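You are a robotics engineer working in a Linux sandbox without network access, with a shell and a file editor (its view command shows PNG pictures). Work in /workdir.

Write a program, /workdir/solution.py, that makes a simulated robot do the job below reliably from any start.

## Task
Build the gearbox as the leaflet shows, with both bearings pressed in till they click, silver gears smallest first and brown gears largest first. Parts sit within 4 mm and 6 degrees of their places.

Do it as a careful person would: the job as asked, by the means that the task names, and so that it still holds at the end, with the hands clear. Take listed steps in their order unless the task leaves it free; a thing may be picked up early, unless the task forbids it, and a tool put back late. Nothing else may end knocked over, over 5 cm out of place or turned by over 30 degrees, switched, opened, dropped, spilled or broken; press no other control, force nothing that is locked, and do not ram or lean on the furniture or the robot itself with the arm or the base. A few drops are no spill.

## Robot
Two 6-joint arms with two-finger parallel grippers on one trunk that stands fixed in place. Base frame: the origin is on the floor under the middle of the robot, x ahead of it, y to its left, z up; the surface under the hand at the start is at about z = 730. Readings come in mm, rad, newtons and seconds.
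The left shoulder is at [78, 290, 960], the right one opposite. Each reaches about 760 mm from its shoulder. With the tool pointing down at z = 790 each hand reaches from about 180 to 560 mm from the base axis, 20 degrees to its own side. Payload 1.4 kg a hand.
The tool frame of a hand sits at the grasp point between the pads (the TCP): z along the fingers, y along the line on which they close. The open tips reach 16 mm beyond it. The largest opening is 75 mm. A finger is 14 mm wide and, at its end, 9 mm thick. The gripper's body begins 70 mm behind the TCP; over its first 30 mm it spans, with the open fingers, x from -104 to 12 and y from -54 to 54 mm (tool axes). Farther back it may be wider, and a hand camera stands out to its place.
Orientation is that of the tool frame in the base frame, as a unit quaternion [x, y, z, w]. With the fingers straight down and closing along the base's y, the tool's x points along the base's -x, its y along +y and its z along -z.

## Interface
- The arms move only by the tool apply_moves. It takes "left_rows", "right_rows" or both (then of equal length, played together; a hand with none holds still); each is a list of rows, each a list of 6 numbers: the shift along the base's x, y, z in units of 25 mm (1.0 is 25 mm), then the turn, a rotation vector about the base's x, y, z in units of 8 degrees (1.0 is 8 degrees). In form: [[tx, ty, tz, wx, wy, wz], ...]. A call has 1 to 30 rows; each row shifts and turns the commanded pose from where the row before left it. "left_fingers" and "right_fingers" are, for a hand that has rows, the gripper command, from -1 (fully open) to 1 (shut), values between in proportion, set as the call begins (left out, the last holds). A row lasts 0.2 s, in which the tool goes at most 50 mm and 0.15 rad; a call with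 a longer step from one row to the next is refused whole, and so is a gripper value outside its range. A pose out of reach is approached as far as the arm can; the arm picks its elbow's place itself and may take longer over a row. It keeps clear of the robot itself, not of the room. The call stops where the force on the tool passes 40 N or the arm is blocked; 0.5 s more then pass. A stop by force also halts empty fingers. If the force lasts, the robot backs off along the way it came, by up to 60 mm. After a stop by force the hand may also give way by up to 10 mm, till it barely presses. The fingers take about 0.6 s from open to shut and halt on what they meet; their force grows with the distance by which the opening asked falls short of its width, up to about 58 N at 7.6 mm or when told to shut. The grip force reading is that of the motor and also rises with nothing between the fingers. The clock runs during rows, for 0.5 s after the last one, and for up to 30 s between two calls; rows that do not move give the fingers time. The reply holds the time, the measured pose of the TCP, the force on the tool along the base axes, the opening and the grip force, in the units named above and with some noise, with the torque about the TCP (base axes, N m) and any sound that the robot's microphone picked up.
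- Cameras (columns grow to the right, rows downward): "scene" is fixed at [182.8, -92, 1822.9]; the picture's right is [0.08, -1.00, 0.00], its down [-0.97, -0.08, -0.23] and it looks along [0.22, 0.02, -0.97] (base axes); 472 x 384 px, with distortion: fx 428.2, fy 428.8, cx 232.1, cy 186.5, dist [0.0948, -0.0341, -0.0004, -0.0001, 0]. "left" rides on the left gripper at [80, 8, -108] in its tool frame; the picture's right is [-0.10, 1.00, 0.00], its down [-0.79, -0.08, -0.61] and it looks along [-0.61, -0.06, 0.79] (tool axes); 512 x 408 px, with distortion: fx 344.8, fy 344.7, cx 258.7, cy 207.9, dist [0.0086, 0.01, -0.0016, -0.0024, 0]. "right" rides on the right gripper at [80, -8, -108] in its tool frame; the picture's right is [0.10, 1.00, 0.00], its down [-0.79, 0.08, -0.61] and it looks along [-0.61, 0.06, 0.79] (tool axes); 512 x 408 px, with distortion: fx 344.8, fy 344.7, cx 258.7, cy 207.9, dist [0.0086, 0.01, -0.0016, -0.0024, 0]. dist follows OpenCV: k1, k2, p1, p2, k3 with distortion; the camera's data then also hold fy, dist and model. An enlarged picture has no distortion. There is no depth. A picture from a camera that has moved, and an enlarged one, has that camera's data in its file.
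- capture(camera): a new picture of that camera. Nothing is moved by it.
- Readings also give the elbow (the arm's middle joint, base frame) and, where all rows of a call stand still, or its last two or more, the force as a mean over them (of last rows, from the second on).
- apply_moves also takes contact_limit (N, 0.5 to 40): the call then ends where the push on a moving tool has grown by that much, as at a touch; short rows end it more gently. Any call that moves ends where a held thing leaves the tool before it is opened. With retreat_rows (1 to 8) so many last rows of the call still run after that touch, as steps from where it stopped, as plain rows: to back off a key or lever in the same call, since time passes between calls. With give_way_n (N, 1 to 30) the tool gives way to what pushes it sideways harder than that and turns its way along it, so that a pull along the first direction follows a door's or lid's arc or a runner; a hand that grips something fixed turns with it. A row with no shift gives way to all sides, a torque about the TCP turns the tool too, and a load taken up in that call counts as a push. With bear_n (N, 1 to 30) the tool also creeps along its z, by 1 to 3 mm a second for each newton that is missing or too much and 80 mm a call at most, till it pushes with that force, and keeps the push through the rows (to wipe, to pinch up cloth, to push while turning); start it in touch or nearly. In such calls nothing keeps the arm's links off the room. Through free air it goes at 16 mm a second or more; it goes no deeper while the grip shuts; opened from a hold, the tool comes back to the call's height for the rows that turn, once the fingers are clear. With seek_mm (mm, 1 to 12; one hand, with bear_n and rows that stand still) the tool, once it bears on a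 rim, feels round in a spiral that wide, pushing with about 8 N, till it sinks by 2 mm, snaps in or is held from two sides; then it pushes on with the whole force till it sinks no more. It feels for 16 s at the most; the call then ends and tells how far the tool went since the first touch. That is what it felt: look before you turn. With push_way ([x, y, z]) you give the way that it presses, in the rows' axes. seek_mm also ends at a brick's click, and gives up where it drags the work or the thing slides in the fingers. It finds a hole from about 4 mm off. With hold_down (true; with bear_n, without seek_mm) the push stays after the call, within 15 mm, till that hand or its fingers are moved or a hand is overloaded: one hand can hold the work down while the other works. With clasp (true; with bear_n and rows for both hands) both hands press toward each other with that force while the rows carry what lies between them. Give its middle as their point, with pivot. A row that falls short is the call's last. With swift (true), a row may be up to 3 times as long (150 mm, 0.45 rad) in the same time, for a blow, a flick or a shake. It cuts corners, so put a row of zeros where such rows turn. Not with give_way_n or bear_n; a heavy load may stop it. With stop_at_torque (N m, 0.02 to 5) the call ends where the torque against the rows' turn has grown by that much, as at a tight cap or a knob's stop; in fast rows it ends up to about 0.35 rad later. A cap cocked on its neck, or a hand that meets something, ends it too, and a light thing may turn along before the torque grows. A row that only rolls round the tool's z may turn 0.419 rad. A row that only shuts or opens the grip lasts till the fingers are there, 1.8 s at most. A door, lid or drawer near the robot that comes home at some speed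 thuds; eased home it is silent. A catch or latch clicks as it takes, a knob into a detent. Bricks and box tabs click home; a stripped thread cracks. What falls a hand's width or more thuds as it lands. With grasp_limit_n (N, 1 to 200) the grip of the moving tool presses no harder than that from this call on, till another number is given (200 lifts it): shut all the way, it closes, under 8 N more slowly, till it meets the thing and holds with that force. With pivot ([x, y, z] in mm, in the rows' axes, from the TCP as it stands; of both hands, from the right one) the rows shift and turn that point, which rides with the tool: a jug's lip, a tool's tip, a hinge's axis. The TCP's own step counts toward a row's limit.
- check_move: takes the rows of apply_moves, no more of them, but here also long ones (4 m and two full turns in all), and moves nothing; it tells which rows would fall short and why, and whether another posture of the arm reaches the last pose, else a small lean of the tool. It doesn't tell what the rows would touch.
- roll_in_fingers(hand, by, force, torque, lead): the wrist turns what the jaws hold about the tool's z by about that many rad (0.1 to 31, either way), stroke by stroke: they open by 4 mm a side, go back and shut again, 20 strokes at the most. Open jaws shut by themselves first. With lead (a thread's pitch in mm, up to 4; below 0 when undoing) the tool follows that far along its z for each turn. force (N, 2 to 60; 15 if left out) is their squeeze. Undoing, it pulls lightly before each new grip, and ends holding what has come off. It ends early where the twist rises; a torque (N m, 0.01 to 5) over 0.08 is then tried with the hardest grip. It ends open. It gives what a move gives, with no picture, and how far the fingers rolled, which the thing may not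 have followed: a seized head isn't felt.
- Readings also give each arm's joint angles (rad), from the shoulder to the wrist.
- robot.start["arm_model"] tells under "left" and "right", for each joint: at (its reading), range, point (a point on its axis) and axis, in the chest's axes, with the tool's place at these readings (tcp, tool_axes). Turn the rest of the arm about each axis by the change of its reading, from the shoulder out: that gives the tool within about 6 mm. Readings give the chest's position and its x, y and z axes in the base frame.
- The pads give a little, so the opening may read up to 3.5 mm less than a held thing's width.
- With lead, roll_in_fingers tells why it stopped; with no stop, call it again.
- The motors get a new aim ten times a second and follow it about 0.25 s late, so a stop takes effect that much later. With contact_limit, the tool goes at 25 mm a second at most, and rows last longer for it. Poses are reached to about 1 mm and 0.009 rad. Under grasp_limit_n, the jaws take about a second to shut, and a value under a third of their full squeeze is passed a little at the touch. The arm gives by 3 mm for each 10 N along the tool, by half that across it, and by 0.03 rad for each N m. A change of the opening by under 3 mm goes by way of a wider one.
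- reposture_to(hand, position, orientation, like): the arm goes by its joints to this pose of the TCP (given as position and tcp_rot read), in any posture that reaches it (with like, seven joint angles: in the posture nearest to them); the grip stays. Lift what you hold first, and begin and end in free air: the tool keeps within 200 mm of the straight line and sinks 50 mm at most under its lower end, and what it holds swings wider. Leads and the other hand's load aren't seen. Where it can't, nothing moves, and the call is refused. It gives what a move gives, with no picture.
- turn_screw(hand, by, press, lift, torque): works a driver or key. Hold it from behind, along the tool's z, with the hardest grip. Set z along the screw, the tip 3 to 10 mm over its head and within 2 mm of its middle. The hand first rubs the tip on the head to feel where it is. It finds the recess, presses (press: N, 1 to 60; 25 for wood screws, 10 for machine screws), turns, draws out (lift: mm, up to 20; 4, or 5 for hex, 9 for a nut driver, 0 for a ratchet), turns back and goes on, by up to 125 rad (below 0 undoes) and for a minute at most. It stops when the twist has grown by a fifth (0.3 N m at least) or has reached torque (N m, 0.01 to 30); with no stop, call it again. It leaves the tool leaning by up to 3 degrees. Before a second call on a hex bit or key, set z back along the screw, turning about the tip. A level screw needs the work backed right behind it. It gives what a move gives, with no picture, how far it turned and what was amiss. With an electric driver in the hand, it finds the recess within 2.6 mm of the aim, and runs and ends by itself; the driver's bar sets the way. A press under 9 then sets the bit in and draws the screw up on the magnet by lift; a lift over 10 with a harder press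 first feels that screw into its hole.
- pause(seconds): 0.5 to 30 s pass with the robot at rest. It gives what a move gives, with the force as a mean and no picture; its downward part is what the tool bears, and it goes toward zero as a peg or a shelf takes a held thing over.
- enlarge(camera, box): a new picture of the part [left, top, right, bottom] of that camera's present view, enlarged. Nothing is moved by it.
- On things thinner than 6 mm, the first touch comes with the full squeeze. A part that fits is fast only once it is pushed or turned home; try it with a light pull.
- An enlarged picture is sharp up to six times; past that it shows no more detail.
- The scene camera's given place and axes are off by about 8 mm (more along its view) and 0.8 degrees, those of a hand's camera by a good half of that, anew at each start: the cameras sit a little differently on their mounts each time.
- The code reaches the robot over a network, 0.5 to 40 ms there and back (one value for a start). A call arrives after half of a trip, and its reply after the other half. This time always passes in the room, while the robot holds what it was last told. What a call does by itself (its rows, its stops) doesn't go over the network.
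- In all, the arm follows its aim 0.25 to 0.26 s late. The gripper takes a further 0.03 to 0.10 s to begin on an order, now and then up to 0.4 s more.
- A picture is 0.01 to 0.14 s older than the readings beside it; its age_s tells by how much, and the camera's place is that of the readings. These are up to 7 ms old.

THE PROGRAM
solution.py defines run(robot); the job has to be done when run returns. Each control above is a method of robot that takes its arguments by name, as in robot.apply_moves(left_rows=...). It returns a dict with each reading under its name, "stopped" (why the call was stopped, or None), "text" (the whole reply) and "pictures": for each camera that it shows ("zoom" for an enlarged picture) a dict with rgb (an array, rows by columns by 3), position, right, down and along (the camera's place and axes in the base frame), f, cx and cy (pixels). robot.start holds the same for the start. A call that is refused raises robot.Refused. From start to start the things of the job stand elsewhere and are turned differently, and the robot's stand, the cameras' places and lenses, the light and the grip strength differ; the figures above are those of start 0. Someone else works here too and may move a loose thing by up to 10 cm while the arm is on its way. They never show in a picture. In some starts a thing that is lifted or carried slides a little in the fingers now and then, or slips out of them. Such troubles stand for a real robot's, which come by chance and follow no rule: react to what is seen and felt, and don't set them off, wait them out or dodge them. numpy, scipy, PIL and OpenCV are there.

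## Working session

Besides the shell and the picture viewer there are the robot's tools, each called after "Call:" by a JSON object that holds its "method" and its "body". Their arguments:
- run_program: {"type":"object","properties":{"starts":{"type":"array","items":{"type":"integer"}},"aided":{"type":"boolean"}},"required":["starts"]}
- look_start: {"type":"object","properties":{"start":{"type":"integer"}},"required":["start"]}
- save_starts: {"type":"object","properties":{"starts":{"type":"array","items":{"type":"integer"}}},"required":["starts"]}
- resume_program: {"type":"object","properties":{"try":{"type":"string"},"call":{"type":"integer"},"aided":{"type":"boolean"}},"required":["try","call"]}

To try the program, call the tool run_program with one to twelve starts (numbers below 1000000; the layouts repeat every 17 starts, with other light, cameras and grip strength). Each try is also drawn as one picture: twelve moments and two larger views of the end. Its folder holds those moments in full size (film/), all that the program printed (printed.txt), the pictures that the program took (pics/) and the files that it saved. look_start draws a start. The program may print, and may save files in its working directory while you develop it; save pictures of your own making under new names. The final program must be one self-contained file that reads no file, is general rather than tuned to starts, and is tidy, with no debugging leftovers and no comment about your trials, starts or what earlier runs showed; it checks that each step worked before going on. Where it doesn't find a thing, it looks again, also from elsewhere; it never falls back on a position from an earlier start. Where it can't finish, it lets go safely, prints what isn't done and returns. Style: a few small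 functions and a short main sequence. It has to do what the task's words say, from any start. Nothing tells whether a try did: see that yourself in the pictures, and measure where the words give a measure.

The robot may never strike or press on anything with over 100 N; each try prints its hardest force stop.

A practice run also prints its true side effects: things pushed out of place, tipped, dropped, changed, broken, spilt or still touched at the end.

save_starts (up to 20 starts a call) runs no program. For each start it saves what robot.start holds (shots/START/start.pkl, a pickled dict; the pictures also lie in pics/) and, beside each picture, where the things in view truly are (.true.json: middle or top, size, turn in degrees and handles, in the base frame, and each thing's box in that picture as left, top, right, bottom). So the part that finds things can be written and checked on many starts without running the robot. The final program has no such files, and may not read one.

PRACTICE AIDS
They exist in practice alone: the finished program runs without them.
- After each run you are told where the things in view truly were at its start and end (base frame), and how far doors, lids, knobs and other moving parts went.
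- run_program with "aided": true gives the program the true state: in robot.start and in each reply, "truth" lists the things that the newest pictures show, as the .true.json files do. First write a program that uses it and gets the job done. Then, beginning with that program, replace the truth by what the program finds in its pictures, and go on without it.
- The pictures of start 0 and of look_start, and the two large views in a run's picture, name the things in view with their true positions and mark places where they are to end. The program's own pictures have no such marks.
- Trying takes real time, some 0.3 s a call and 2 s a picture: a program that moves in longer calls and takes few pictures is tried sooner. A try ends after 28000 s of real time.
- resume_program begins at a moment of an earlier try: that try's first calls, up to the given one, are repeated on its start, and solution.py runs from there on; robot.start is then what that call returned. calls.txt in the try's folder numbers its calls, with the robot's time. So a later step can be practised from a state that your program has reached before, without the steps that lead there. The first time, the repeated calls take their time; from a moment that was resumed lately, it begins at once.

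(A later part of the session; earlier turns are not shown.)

Call:
{"method": "run_program", "body": {"starts": [110,128,127,144,107,112,114,116,115,103,104,106]}}

```text
start 110: the program ran to its end; ended at 1843 s after 833 calls; force stops 0; side effects: none; picture: runs/043_start110/film.png
truly, at the start (base frame, mm): silver gear shaft middle [461.0, 260.0, 769.0], turned -103.0 degrees; small silver gear middle [508.0, 276.0, 736.0], turned 102.0 degrees; medium silver gear middle [724.0, -264.0, 736.0], turned -143.0 degrees; large silver gear middle [461.0, -186.0, 740.0], turned -59.0 degrees; brown gear shaft middle [474.0, 328.0, 769.0], turned -106.0 degrees; large brown gear middle [597.0, -65.0, 740.0], turned 151.0 degrees; medium brown gear middle [591.0, -148.0, 740.0], turned 124.0 degrees; small brown gear middle [575.0, 79.0, 740.0], turned -6.0 degrees; shaft bridge middle [401.0, -289.0, 736.0], turned -12.0 degrees; small red-sealed bearing middle [427.0, 199.0, 742.0], turned -19.0 degrees; large red-sealed bearing middle [351.0, -188.0, 740.0], turned 45.0 degrees; cork clutch disc middle [418.0, -485.0, 744.0], turned -90.0 degrees; yellow bump stop middle [390.0, 430.0, 741.0], turned -90.0 degrees; cork clutch disc middle [418.0, -629.0, 744.0], turned -76.0 degrees; black spring cap middle [490.0, 410.0, 739.0], turned -90.0 degrees; ribbed drain board middle [490.0, -557.0, 736.0], turned -90.0 degrees
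truly, at the end (base frame, mm): silver gear shaft middle [425.0, -33.0, 782.0], turned 169.0 degrees; small silver gear middle [425.0, -33.0, 773.0], turned 30.0 degrees; large silver gear middle [425.0, -33.0, 799.0], turned 87.0 degrees; brown gear shaft middle [425.0, -76.0, 782.0], turned 172.0 degrees; large brown gear middle [425.0, -76.0, 773.0], turned 166.0 degrees; medium brown gear middle [425.0, -77.0, 786.0], turned 57.0 degrees; small brown gear middle [425.0, -76.0, 799.0], turned -34.0 degrees; shaft bridge middle [397.0, -122.0, 774.0], turned 18.0 degrees; small red-sealed bearing middle [425.0, -33.0, 760.0], turned -76.0 degrees; yellow bump stop middle [390.0, 430.0, 741.0], turned -90.0 degrees; cork clutch disc middle [418.0, -485.0, 744.0], turned -90.0 degrees; cork clutch disc middle [418.0, -629.0, 744.0], turned -76.0 degrees; black spring cap middle [490.0, 410.0, 739.0], turned -90.0 degrees; spring collar middle [390.0, 660.0, 739.0], turned -90.0 degrees; ribbed drain board middle [490.0, -557.0, 736.0], turned -90.0 degrees; cork clutch disc middle [562.0, -485.0, 744.0], turned -62.0 degrees
fitted 10 loose False

start 128: the program ran to its end; ended at 1107 s after 613 calls; force stops 0; side effects: none; picture: runs/043_start128/film.png
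truly, at the start (base frame, mm): silver gear shaft middle [285.0, 224.0, 769.0], turned 66.0 degrees; medium silver gear middle [540.0, -367.0, 736.0], turned 157.0 degrees; large silver gear middle [404.0, -186.0, 740.0], turned -54.0 degrees; brown gear shaft middle [261.0, 135.0, 769.0], turned 131.0 degrees; large brown gear middle [600.0, 74.0, 740.0], turned 179.0 degrees; medium brown gear middle [560.0, 161.0, 740.0], turned 166.0 degrees; small brown gear middle [555.0, 13.0, 740.0], turned -178.0 degrees; shaft bridge middle [365.0, -285.0, 736.0], turned -17.0 degrees; small red-sealed bearing middle [352.0, 318.0, 734.0], turned 22.0 degrees; large red-sealed bearing middle [456.0, -4.0, 742.0], turned -115.0 degrees; yellow bump stop middle [340.0, 430.0, 741.0], turned -90.0 degrees; black spring cap middle [440.0, 410.0, 739.0], turned -90.0 degrees; spring collar middle [340.0, 660.0, 739.0], turned -90.0 degrees; red shock spring middle [510.0, 650.0, 787.0], turned -90.0 degrees; long gear tray middle [571.0, -38.0, 735.0], turned -91.0 degrees; shaft block middle [375.0, 153.0, 742.0], turned -90.0 degrees
truly, at the end (base frame, mm): silver gear shaft middle [375.0, -34.0, 782.0], turned 9.0 degrees; medium silver gear middle [375.0, -34.0, 786.0], turned -176.0 degrees; large silver gear middle [375.0, -34.0, 799.0], turned 79.0 degrees; brown gear shaft middle [375.0, -77.0, 782.0], turned 124.0 degrees; large brown gear middle [375.0, -77.0, 773.0], turned 71.0 degrees; medium brown gear middle [375.0, -77.0, 786.0], turned 98.0 degrees; small brown gear middle [375.0, -76.0, 799.0], turned 114.0 degrees; shaft bridge middle [375.0, -55.0, 813.0], turned 90.0 degrees; small red-sealed bearing middle [375.0, -33.0, 760.0], turned -97.0 degrees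; yellow bump stop middle [340.0, 430.0, 741.0], turned -90.0 degrees; cork clutch disc middle [368.0, -485.0, 744.0], turned -90.0 degrees; cork clutch disc middle [368.0, -629.0, 744.0], turned -76.0 degrees; black spring cap middle [440.0, 410.0, 739.0], turned -90.0 degrees; ribbed drain board middle [440.0, -557.0, 736.0], turned -90.0 degrees; spring collar middle [340.0, 660.0, 739.0], turned -90.0 degrees; cork clutch disc middle [512.0, -485.0, 744.0], turned -62.0 degrees
fitted 11 loose False

start 127: the program ran to its end; ended at 1087 s after 599 calls; force stops 0; side effects: none; picture: runs/043_start127/film.png
truly, at the start (base frame, mm): silver gear shaft middle [461.0, 260.0, 769.0], turned -103.0 degrees; small silver gear middle [509.0, 276.0, 736.0], turned 102.0 degrees; medium silver gear middle [724.0, -264.0, 736.0], turned -143.0 degrees; large silver gear middle [461.0, -186.0, 740.0], turned -59.0 degrees; brown gear shaft middle [474.0, 328.0, 769.0], turned -106.0 degrees; large brown gear middle [597.0, -65.0, 740.0], turned 151.0 degrees; medium brown gear middle [591.0, -148.0, 740.0], turned 124.0 degrees; small brown gear middle [575.0, 79.0, 740.0], turned -6.0 degrees; shaft bridge middle [401.0, -290.0, 736.0], turned -12.0 degrees; small red-sealed bearing middle [427.0, 199.0, 742.0], turned -19.0 degrees; large red-sealed bearing middle [351.0, -188.0, 740.0], turned 45.0 degrees; yellow bump stop middle [390.0, 430.0, 741.0], turned -90.0 degrees; cork clutch disc middle [418.0, -485.0, 744.0], turned -90.0 degrees; black spring cap middle [490.0, 410.0, 739.0], turned -90.0 degrees; spring collar middle [390.0, 660.0, 739.0], turned -90.0 degrees; cork clutch disc middle [418.0, -629.0, 744.0], turned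 -76.0 degrees
truly, at the end (base frame, mm): silver gear shaft middle [425.0, -33.0, 782.0], turned -177.0 degrees; medium silver gear middle [425.0, -33.0, 786.0], turned 0.0 degrees; large silver gear middle [425.0, -33.0, 799.0], turned 27.0 degrees; brown gear shaft middle [425.0, -76.0, 782.0], turned 80.0 degrees; large brown gear middle [425.0, -76.0, 773.0], turned 166.0 degrees; medium brown gear middle [425.0, -77.0, 786.0], turned 66.0 degrees; small brown gear middle [425.0, -76.0, 799.0], turned -34.0 degrees; shaft bridge middle [425.0, -55.0, 813.0], turned 90.0 degrees; small red-sealed bearing middle [425.0, -33.0, 760.0], turned -77.0 degrees; yellow bump stop middle [390.0, 430.0, 741.0], turned -90.0 degrees; cork clutch disc middle [418.0, -485.0, 744.0], turned -90.0 degrees; cork clutch disc middle [418.0, -629.0, 744.0], turned -76.0 degrees; black spring cap middle [490.0, 410.0, 739.0], turned -90.0 degrees; ribbed drain board middle [490.0, -557.0, 736.0], turned -90.0 degrees; spring collar middle [390.0, 660.0, 739.0], turned -90.0 degrees; cork clutch disc middle [562.0, -485.0, 744.0], turned -62.0 degrees
fitted 11 loose False

start 144: the program ran to its end; ended at 1098 s after 605 calls; force stops 0; side effects: none; picture: runs/043_start144/film.png
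truly, at the start (base frame, mm): silver gear shaft middle [461.0, 260.0, 769.0], turned -103.0 degrees; small silver gear middle [508.0, 276.0, 736.0], turned 102.0 degrees; medium silver gear middle [724.0, -264.0, 736.0], turned -143.0 degrees; large silver gear middle [461.0, -186.0, 740.0], turned -59.0 degrees; brown gear shaft middle [474.0, 328.0, 769.0], turned -106.0 degrees; large brown gear middle [597.0, -65.0, 740.0], turned 151.0 degrees; medium brown gear middle [591.0, -148.0, 740.0], turned 124.0 degrees; small brown gear middle [575.0, 79.0, 740.0], turned -6.0 degrees; shaft bridge middle [401.0, -289.0, 736.0], turned -12.0 degrees; small red-sealed bearing middle [427.0, 199.0, 742.0], turned -19.0 degrees; large red-sealed bearing middle [351.0, -188.0, 740.0], turned 45.0 degrees; yellow bump stop middle [390.0, 430.0, 741.0], turned -90.0 degrees; black spring cap middle [490.0, 410.0, 739.0], turned -90.0 degrees; spring collar middle [390.0, 660.0, 739.0], turned -90.0 degrees; red shock spring middle [560.0, 650.0, 787.0], turned -90.0 degrees; shaft block middle [425.0, 153.0, 742.0], turned -90.0 degrees
truly, at the end (base frame, mm): silver gear shaft middle [425.0, -33.0, 782.0], turned 170.0 degrees; medium silver gear middle [425.0, -33.0, 786.0], turned -2.0 degrees; large silver gear middle [425.0, -33.0, 799.0], turned 129.0 degrees; brown gear shaft middle [425.0, -76.0, 782.0], turned 159.0 degrees; large brown gear middle [425.0, -76.0, 773.0], turned 167.0 degrees; medium brown gear middle [425.0, -76.0, 786.0], turned 44.0 degrees; small brown gear middle [425.0, -76.0, 799.0], turned -54.0 degrees; shaft bridge middle [425.0, -55.0, 813.0], turned 90.0 degrees; small red-sealed bearing middle [425.0, -33.0, 760.0], turned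 -66.0 degrees; yellow bump stop middle [390.0, 430.0, 741.0], turned -90.0 degrees; cork clutch disc middle [418.0, -485.0, 744.0], turned -90.0 degrees; cork clutch disc middle [418.0, -629.0, 744.0], turned -76.0 degrees; black spring cap middle [490.0, 410.0, 739.0], turned -90.0 degrees; spring collar middle [390.0, 660.0, 739.0], turned -90.0 degrees; ribbed drain board middle [490.0, -557.0, 736.0], turned -90.0 degrees; shaft block middle [425.0, 153.0, 742.0], turned -90.0 degrees
fitted 11 loose False

start 107: the program ran to its end; ended at 1308 s after 714 calls; force stops 0; side effects: none; picture: runs/043_start107/film.png
truly, at the start (base frame, mm): silver gear shaft middle [450.0, 55.0, 746.0], turned 74.0 degrees; small silver gear middle [250.0, 279.0, 736.0], turned 58.0 degrees; medium silver gear middle [301.0, -304.0, 736.0], turned 152.0 degrees; large silver gear middle [510.0, -290.0, 740.0], turned 103.0 degrees; brown gear shaft middle [311.0, -167.0, 777.0], turned -44.0 degrees; large brown gear middle [495.0, 92.0, 740.0], turned 114.0 degrees; medium brown gear middle [465.0, 172.0, 740.0], turned 60.0 degrees; small brown gear middle [487.0, -47.0, 740.0], turned 12.0 degrees; shaft bridge middle [231.0, -162.0, 736.0], turned 93.0 degrees; small red-sealed bearing middle [225.0, 203.0, 734.0], turned 145.0 degrees; large red-sealed bearing middle [226.0, 32.0, 736.0], turned -75.0 degrees; yellow bump stop middle [290.0, 430.0, 741.0], turned -90.0 degrees; black spring cap middle [390.0, 410.0, 739.0], turned -90.0 degrees; spring collar middle [290.0, 660.0, 739.0], turned -90.0 degrees; red shock spring middle [460.0, 650.0, 787.0], turned -90.0 degrees; shaft block middle [325.0, 153.0, 742.0], turned -90.0 degrees
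truly, at the end (base frame, mm): silver gear shaft middle [325.0, -34.0, 782.0], turned 71.0 degrees; small silver gear middle [326.0, -34.0, 773.0], turned 115.0 degrees; medium silver gear middle [325.0, -34.0, 786.0], turned 180.0 degrees; large silver gear middle [325.0, -33.0, 799.0], turned 163.0 degrees; brown gear shaft middle [325.0, -76.0, 782.0], turned -60.0 degrees; large brown gear middle [325.0, -77.0, 773.0], turned 29.0 degrees; medium brown gear middle [325.0, -77.0, 786.0], turned -48.0 degrees; small brown gear middle [325.0, -77.0, 799.0], turned 5.0 degrees; shaft bridge middle [326.0, -55.0, 813.0], turned 90.0 degrees; small red-sealed bearing middle [325.0, -33.0, 760.0], turned 139.0 degrees; yellow bump stop middle [290.0, 430.0, 741.0], turned -90.0 degrees; cork clutch disc middle [318.0, -485.0, 744.0], turned -90.0 degrees; black spring cap middle [390.0, 410.0, 739.0], turned -90.0 degrees; spring collar middle [290.0, 660.0, 739.0], turned -90.0 degrees; cork clutch disc middle [318.0, -629.0, 744.0], turned -76.0 degrees; ribbed drain board middle [390.0, -557.0, 736.0], turned -90.0 degrees
fitted 11 loose False

start 112: the program ran to its end; ended at 1081 s after 589 calls; force stops 0; side effects: none; picture: runs/043_start112/film.png
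truly, at the start (base frame, mm): silver gear shaft middle [588.0, -52.0, 769.0], turned -160.0 degrees; small silver gear middle [361.0, 247.0, 736.0], turned 50.0 degrees; medium silver gear middle [375.0, -395.0, 736.0], turned -141.0 degrees; large silver gear middle [496.0, -194.0, 740.0], turned -9.0 degrees; brown gear shaft middle [441.0, -100.0, 746.0], turned -134.0 degrees; large brown gear middle [525.0, 26.0, 740.0], turned 151.0 degrees; medium brown gear middle [502.0, -111.0, 740.0], turned 153.0 degrees; small brown gear middle [416.0, -41.0, 740.0], turned 19.0 degrees; shaft bridge middle [263.0, -281.0, 736.0], turned -55.0 degrees; large red-sealed bearing middle [277.0, 120.0, 744.0], turned 142.0 degrees; yellow bump stop middle [290.0, 380.0, 741.0], turned -90.0 degrees; black spring cap middle [390.0, 360.0, 739.0], turned -90.0 degrees; red shock spring middle [460.0, 600.0, 787.0], turned -90.0 degrees; spring collar middle [290.0, 610.0, 739.0], turned -90.0 degrees; cork clutch disc middle [318.0, -535.0, 744.0], turned -90.0 degrees; shaft block middle [331.0, 97.0, 742.0], turned -95.0 degrees
truly, at the end (base frame, mm): silver gear shaft middle [325.0, -84.0, 782.0], turned -94.0 degrees; small silver gear middle [325.0, -83.0, 773.0], turned 138.0 degrees; medium silver gear middle [325.0, -84.0, 786.0], turned -81.0 degrees; large silver gear middle [325.0, -84.0, 799.0], turned 39.0 degrees; brown gear shaft middle [325.0, -127.0, 782.0], turned -83.0 degrees; large brown gear middle [325.0, -127.0, 773.0], turned 60.0 degrees; medium brown gear middle [325.0, -127.0, 786.0], turned 58.0 degrees; small brown gear middle [325.0, -127.0, 799.0], turned 121.0 degrees; shaft bridge middle [325.0, -106.0, 813.0], turned 90.0 degrees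; yellow bump stop middle [290.0, 380.0, 741.0], turned -90.0 degrees; cork clutch disc middle [318.0, -535.0, 744.0], turned -90.0 degrees; spring collar middle [290.0, 610.0, 739.0], turned -90.0 degrees; black spring cap middle [390.0, 360.0, 739.0], turned -90.0 degrees; red shock spring middle [460.0, 600.0, 787.0], turned -90.0 degrees; ribbed drain board middle [390.0, -607.0, 736.0], turned -90.0 degrees; cork clutch disc middle [462.0, -535.0, 744.0], turned -62.0 degrees
fitted 11 loose False

start 114: the program ran to its end; ended at 1170 s after 632 calls; force stops 0; side effects: none; picture: runs/043_start114/film.png
truly, at the start (base frame, mm): silver gear shaft middle [313.0, 171.0, 748.0], turned -3.0 degrees; small silver gear middle [631.0, -44.0, 736.0], turned -93.0 degrees; medium silver gear middle [632.0, -290.0, 736.0], turned -178.0 degrees; large silver gear middle [324.0, -149.0, 736.0], turned 152.0 degrees; brown gear shaft middle [389.0, -117.0, 777.0], turned -6.0 degrees; large brown gear middle [543.0, -34.0, 740.0], turned -175.0 degrees; medium brown gear middle [555.0, 221.0, 740.0], turned 128.0 degrees; small brown gear middle [575.0, -127.0, 740.0], turned 92.0 degrees; shaft bridge middle [365.0, -221.0, 736.0], turned -14.0 degrees; small red-sealed bearing middle [584.0, 313.0, 734.0], turned 3.0 degrees; large red-sealed bearing middle [433.0, 312.0, 736.0], turned -56.0 degrees; cork clutch disc middle [368.0, -435.0, 744.0], turned -90.0 degrees; yellow bump stop middle [340.0, 480.0, 741.0], turned -90.0 degrees; cork clutch disc middle [368.0, -579.0, 744.0], turned -76.0 degrees; ribbed drain board middle [440.0, -507.0, 736.0], turned -90.0 degrees; black spring cap middle [440.0, 460.0, 739.0], turned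 -90.0 degrees
truly, at the end (base frame, mm): silver gear shaft middle [375.0, 17.0, 782.0], turned 1.0 degrees; medium silver gear middle [375.0, 16.0, 786.0], turned -130.0 degrees; large silver gear middle [376.0, 17.0, 799.0], turned -23.0 degrees; brown gear shaft middle [375.0, -27.0, 782.0], turned -27.0 degrees; large brown gear middle [375.0, -27.0, 773.0], turned -151.0 degrees; medium brown gear middle [375.0, -27.0, 786.0], turned 38.0 degrees; small brown gear middle [375.0, -26.0, 799.0], turned -172.0 degrees; shaft bridge middle [375.0, -5.0, 813.0], turned 90.0 degrees; large red-sealed bearing middle [375.0, -27.0, 758.0], turned -9.0 degrees; yellow bump stop middle [340.0, 480.0, 741.0], turned -90.0 degrees; cork clutch disc middle [368.0, -435.0, 744.0], turned -90.0 degrees; cork clutch disc middle [368.0, -579.0, 744.0], turned -76.0 degrees; black spring cap middle [440.0, 460.0, 739.0], turned -90.0 degrees; ribbed drain board middle [440.0, -507.0, 736.0], turned -90.0 degrees; cork clutch disc middle [512.0, -435.0, 744.0], turned -62.0 degrees; shaft block middle [378.0, 198.0, 742.0], turned -88.0 degrees
fitted 11 loose False

start 116: the program ran to its end; ended at 1331 s after 715 calls; force stops 0; side effects: none; picture: runs/043_start116/film.png
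truly, at the start (base frame, mm): silver gear shaft middle [430.0, -49.0, 747.0], turned -111.0 degrees; small silver gear middle [451.0, 245.0, 736.0], turned -95.0 degrees; medium silver gear middle [490.0, -226.0, 740.0], turned 37.0 degrees; large silver gear middle [257.0, -256.0, 736.0], turned -40.0 degrees; brown gear shaft middle [577.0, -16.0, 769.0], turned -147.0 degrees; large brown gear middle [499.0, 132.0, 740.0], turned -71.0 degrees; medium brown gear middle [226.0, 48.0, 736.0], turned -160.0 degrees; small brown gear middle [490.0, -65.0, 740.0], turned 154.0 degrees; shaft bridge middle [285.0, -189.0, 736.0], turned 177.0 degrees; small red-sealed bearing middle [413.0, -108.0, 738.0], turned -180.0 degrees; large red-sealed bearing middle [442.0, 307.0, 736.0], turned -88.0 degrees; shaft block middle [325.0, 153.0, 742.0], turned -90.0 degrees; long gear tray middle [509.0, -81.0, 735.0], turned -88.0 degrees; black spring cap middle [390.0, 410.0, 739.0], turned -90.0 degrees; yellow bump stop middle [290.0, 430.0, 741.0], turned -90.0 degrees; cork clutch disc middle [318.0, -485.0, 744.0], turned -90.0 degrees
truly, at the end (base frame, mm): silver gear shaft middle [325.0, -33.0, 782.0], turned -52.0 degrees; small silver gear middle [325.0, -33.0, 773.0], turned -108.0 degrees; medium silver gear middle [325.0, -33.0, 786.0], turned 110.0 degrees; large silver gear middle [325.0, -34.0, 799.0], turned 42.0 degrees; brown gear shaft middle [325.0, -77.0, 782.0], turned -95.0 degrees; large brown gear middle [325.0, -77.0, 773.0], turned 166.0 degrees; medium brown gear middle [325.0, -77.0, 786.0], turned 82.0 degrees; small brown gear middle [325.0, -76.0, 799.0], turned 111.0 degrees; shaft bridge middle [325.0, -55.0, 813.0], turned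 -90.0 degrees; small red-sealed bearing middle [325.0, -33.0, 760.0], turned 131.0 degrees; large red-sealed bearing middle [325.0, -77.0, 758.0], turned 37.0 degrees; yellow bump stop middle [290.0, 430.0, 741.0], turned -90.0 degrees; cork clutch disc middle [318.0, -485.0, 744.0], turned -90.0 degrees; black spring cap middle [390.0, 410.0, 739.0], turned -90.0 degrees; cork clutch disc middle [318.0, -629.0, 744.0], turned -76.0 degrees; ribbed drain board middle [390.0, -557.0, 736.0], turned -90.0 degrees
fitted 11 loose False

start 115: the program ran to its end; ended at 1194 s after 665 calls; force stops 0; side effects: none; picture: runs/043_start115/film.png
truly, at the start (base frame, mm): silver gear shaft middle [433.0, 76.0, 769.0], turned 151.0 degrees; small silver gear middle [315.0, 0.0, 736.0], turned -7.0 degrees; medium silver gear middle [718.0, -234.0, 736.0], turned -99.0 degrees; large silver gear middle [604.0, 148.0, 740.0], turned -20.0 degrees; brown gear shaft middle [675.0, 78.0, 769.0], turned -100.0 degrees; large brown gear middle [596.0, -10.0, 740.0], turned -52.0 degrees; medium brown gear middle [647.0, 267.0, 736.0], turned -106.0 degrees; small brown gear middle [520.0, -136.0, 736.0], turned 86.0 degrees; shaft bridge middle [389.0, -289.0, 736.0], turned 125.0 degrees; small red-sealed bearing middle [291.0, 87.0, 734.0], turned -126.0 degrees; large red-sealed bearing middle [350.0, 209.0, 744.0], turned -104.0 degrees; shaft block middle [417.0, 182.0, 742.0], turned -100.0 degrees; yellow bump stop middle [390.0, 430.0, 741.0], turned -90.0 degrees; long gear tray middle [596.0, -55.0, 735.0], turned -90.0 degrees; black spring cap middle [490.0, 410.0, 739.0], turned -90.0 degrees; cork clutch disc middle [418.0,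 -485.0, 744.0], turned -90.0 degrees
truly, at the end (base frame, mm): silver gear shaft middle [425.0, -33.0, 782.0], turned 141.0 degrees; small silver gear middle [425.0, -33.0, 773.0], turned -19.0 degrees; medium silver gear middle [426.0, -33.0, 786.0], turned 35.0 degrees; large silver gear middle [426.0, -33.0, 799.0], turned -103.0 degrees; brown gear shaft middle [425.0, -76.0, 782.0], turned -145.0 degrees; large brown gear middle [425.0, -76.0, 773.0], turned -37.0 degrees; medium brown gear middle [425.0, -76.0, 786.0], turned -127.0 degrees; small brown gear middle [425.0, -76.0, 799.0], turned -171.0 degrees; shaft bridge middle [425.0, -55.0, 813.0], turned -90.0 degrees; small red-sealed bearing middle [425.0, -33.0, 760.0], turned 76.0 degrees; large red-sealed bearing middle [425.0, -76.0, 758.0], turned -127.0 degrees; yellow bump stop middle [390.0, 430.0, 741.0], turned -90.0 degrees; cork clutch disc middle [418.0, -485.0, 744.0], turned -90.0 degrees; cork clutch disc middle [418.0, -629.0, 744.0], turned -76.0 degrees; black spring cap middle [490.0, 410.0, 739.0], turned -90.0 degrees; ribbed drain board middle [490.0, -557.0, 736.0], turned -90.0 degrees
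fitted 11 loose False

start 103: the program ran to its end; ended at 1089 s after 603 calls; force stops 0; side effects: none; picture: runs/043_start103/film.png
truly, at the start (base frame, mm): silver gear shaft middle [579.0, 238.0, 769.0], turned 160.0 degrees; small silver gear middle [599.0, -205.0, 740.0], turned 18.0 degrees; medium silver gear middle [402.0, -403.0, 736.0], turned 132.0 degrees; large silver gear middle [263.0, -129.0, 736.0], turned 61.0 degrees; brown gear shaft middle [298.0, 59.0, 777.0], turned -49.0 degrees; large brown gear middle [445.0, -287.0, 736.0], turned 39.0 degrees; medium brown gear middle [568.0, -116.0, 740.0], turned -7.0 degrees; small brown gear middle [599.0, -332.0, 740.0], turned 170.0 degrees; shaft bridge middle [301.0, -339.0, 736.0], turned 121.0 degrees; small red-sealed bearing middle [470.0, 112.0, 734.0], turned 84.0 degrees; large red-sealed bearing middle [260.0, -23.0, 736.0], turned 167.0 degrees; yellow bump stop middle [340.0, 380.0, 741.0], turned -90.0 degrees; black spring cap middle [440.0, 360.0, 739.0], turned -90.0 degrees; spring collar middle [340.0, 610.0, 739.0], turned -90.0 degrees; long gear tray middle [560.0, -120.0, 735.0], turned -89.0 degrees; red shock spring middle [510.0, 600.0, 787.0], turned -90.0 degrees
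truly, at the end (base frame, mm): silver gear shaft middle [375.0, -83.0, 782.0], turned 34.0 degrees; small silver gear middle [375.0, -84.0, 773.0], turned -9.0 degrees; medium silver gear middle [375.0, -83.0, 786.0], turned 160.0 degrees; large silver gear middle [375.0, -83.0, 799.0], turned 79.0 degrees; brown gear shaft middle [375.0, -127.0, 782.0], turned -81.0 degrees; large brown gear middle [375.0, -126.0, 773.0], turned -50.0 degrees; medium brown gear middle [375.0, -127.0, 786.0], turned -64.0 degrees; small brown gear middle [375.0, -127.0, 799.0], turned 116.0 degrees; shaft bridge middle [375.0, -105.0, 813.0], turned -90.0 degrees; small red-sealed bearing middle [375.0, -83.0, 760.0], turned -38.0 degrees; yellow bump stop middle [340.0, 380.0, 741.0], turned -90.0 degrees; cork clutch disc middle [368.0, -535.0, 744.0], turned -90.0 degrees; spring collar middle [340.0, 610.0, 739.0], turned -90.0 degrees; black spring cap middle [440.0, 360.0, 739.0], turned -90.0 degrees; cork clutch disc middle [368.0, -679.0, 744.0], turned -76.0 degrees; red shock spring middle [510.0, 600.0, 787.0], turned -90.0 degrees
fitted 11 loose False

start 104: the program ran to its end; ended at 1399 s after 717 calls; force stops 0; side effects: none; picture: runs/043_start104/film.png
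truly, at the start (base frame, mm): silver gear shaft middle [422.0, 342.0, 769.0], turned 71.0 degrees; small silver gear middle [527.0, 212.0, 740.0], turned 144.0 degrees; medium silver gear middle [381.0, -83.0, 736.0], turned 148.0 degrees; large silver gear middle [227.0, 121.0, 736.0], turned 13.0 degrees; brown gear shaft middle [319.0, 325.0, 777.0], turned -7.0 degrees; large brown gear middle [500.0, 86.0, 740.0], turned 68.0 degrees; medium brown gear middle [484.0, 307.0, 740.0], turned -9.0 degrees; small brown gear middle [574.0, -20.0, 736.0], turned 52.0 degrees; shaft bridge middle [248.0, -149.0, 736.0], turned -90.0 degrees; small red-sealed bearing middle [489.0, 427.0, 734.0], turned -154.0 degrees; large red-sealed bearing middle [411.0, 141.0, 741.0], turned -100.0 degrees; cork clutch disc middle [318.0, -335.0, 744.0], turned -90.0 degrees; cork clutch disc middle [318.0, -479.0, 744.0], turned -76.0 degrees; shaft block middle [304.0, 337.0, 742.0], turned -98.0 degrees; ribbed drain board middle [390.0, -407.0, 736.0], turned -90.0 degrees; cork clutch disc middle [462.0, -335.0, 744.0], turned -62.0 degrees
truly, at the end (base frame, mm): silver gear shaft middle [325.0, 117.0, 782.0], turned -46.0 degrees; small silver gear middle [325.0, 117.0, 773.0], turned 53.0 degrees; medium silver gear middle [325.0, 118.0, 786.0], turned -147.0 degrees; large silver gear middle [325.0, 117.0, 799.0], turned -29.0 degrees; brown gear shaft middle [325.0, 74.0, 782.0], turned -99.0 degrees; large brown gear middle [325.0, 74.0, 773.0], turned -29.0 degrees; medium brown gear middle [325.0, 74.0, 786.0], turned -113.0 degrees; small brown gear middle [325.0, 74.0, 799.0], turned 41.0 degrees; shaft bridge middle [325.0, 95.0, 813.0], turned -90.0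 degrees; small red-sealed bearing middle [325.0, 117.0, 760.0], turned 126.0 degrees; large red-sealed bearing middle [325.0, 74.0, 758.0], turned -52.0 degrees; cork clutch disc middle [318.0, -479.0, 744.0], turned -76.0 degrees; cork clutch disc middle [318.0, -335.0, 744.0], turned -90.0 degrees; yellow bump stop middle [290.0, 580.0, 741.0], turned -90.0 degrees; shaft block middle [304.0, 337.0, 742.0], turned -98.0 degrees; ribbed drain board middle [390.0, -407.0, 736.0], turned -90.0 degrees
fitted 11 loose False

start 106: the program ran to its end; ended at 1384 s after 775 calls; force stops 0; side effects: none; picture: runs/043_start106/film.png
truly, at the start (base frame, mm): silver gear shaft middle [579.0, 237.0, 769.0], turned -80.0 degrees; small silver gear middle [580.0, 32.0, 736.0], turned 117.0 degrees; medium silver gear middle [475.0, -135.0, 740.0], turned -71.0 degrees; large silver gear middle [414.0, 11.0, 740.0], turned 16.0 degrees; brown gear shaft middle [338.0, 275.0, 777.0], turned -16.0 degrees; large brown gear middle [495.0, 90.0, 740.0], turned -52.0 degrees; medium brown gear middle [220.0, 88.0, 736.0], turned 77.0 degrees; small brown gear middle [490.0, -46.0, 740.0], turned -26.0 degrees; shaft bridge middle [327.0, -198.0, 736.0], turned -73.0 degrees; small red-sealed bearing middle [440.0, 254.0, 744.0], turned 87.0 degrees; large red-sealed bearing middle [503.0, 365.0, 736.0], turned 50.0 degrees; shaft block middle [329.0, 238.0, 742.0], turned -90.0 degrees; cork clutch disc middle [318.0, -385.0, 744.0], turned -90.0 degrees; cork clutch disc middle [318.0, -529.0, 744.0], turned -76.0 degrees; ribbed drain board middle [390.0, -457.0, 736.0], turned -90.0 degrees; cork clutch disc middle [462.0, -385.0, 744.0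], turned -62.0 degrees
truly, at the end (base frame, mm): silver gear shaft middle [325.0, 67.0, 782.0], turned -179.0 degrees; small silver gear middle [325.0, 66.0, 773.0], turned 8.0 degrees; medium silver gear middle [325.0, 67.0, 786.0], turned 25.0 degrees; large silver gear middle [325.0, 67.0, 799.0], turned -91.0 degrees; brown gear shaft middle [325.0, 24.0, 782.0], turned -87.0 degrees; large brown gear middle [325.0, 24.0, 773.0], turned -151.0 degrees; medium brown gear middle [325.0, 24.0, 786.0], turned -126.0 degrees; small brown gear middle [325.0, 24.0, 799.0], turned -85.0 degrees; shaft bridge middle [325.0, 45.0, 813.0], turned -90.0 degrees; small red-sealed bearing middle [325.0, 67.0, 760.0], turned 26.0 degrees; large red-sealed bearing middle [325.0, 23.0, 758.0], turned 87.0 degrees; cork clutch disc middle [318.0, -385.0, 744.0], turned -90.0 degrees; yellow bump stop middle [290.0, 530.0, 741.0], turned -90.0 degrees; cork clutch disc middle [318.0, -529.0, 744.0], turned -76.0 degrees; ribbed drain board middle [390.0, -457.0, 736.0], turned -90.0 degrees; black spring cap middle [390.0, 510.0, 739.0], turned -90.0 degrees
fitted 11 loose False
```

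```bash
cd /workdir; cp -r src src_043; ls; awk 'length>120' src/*.py; wc -l src/*.py; ls runs | tail -15
```

```text
dev
pics
runs
shots
solution.py
src
src_024
src_029
src_031
src_033
src_038
src_039
src_041
src_043
start0
   88 src/a_head.py
  376 src/b_models.py
  223 src/c_vision.py
  281 src/d_arm.py
  217 src/e_bench.py
  160 src/f_plan.py
  341 src/g_skills.py
 1686 total
042_start126
042_start128
042_start134
043_start103
043_start104
043_start106
043_start107
043_start110
043_start112
043_start114
043_start115
043_start116
043_start127
043_start128
043_start144
```

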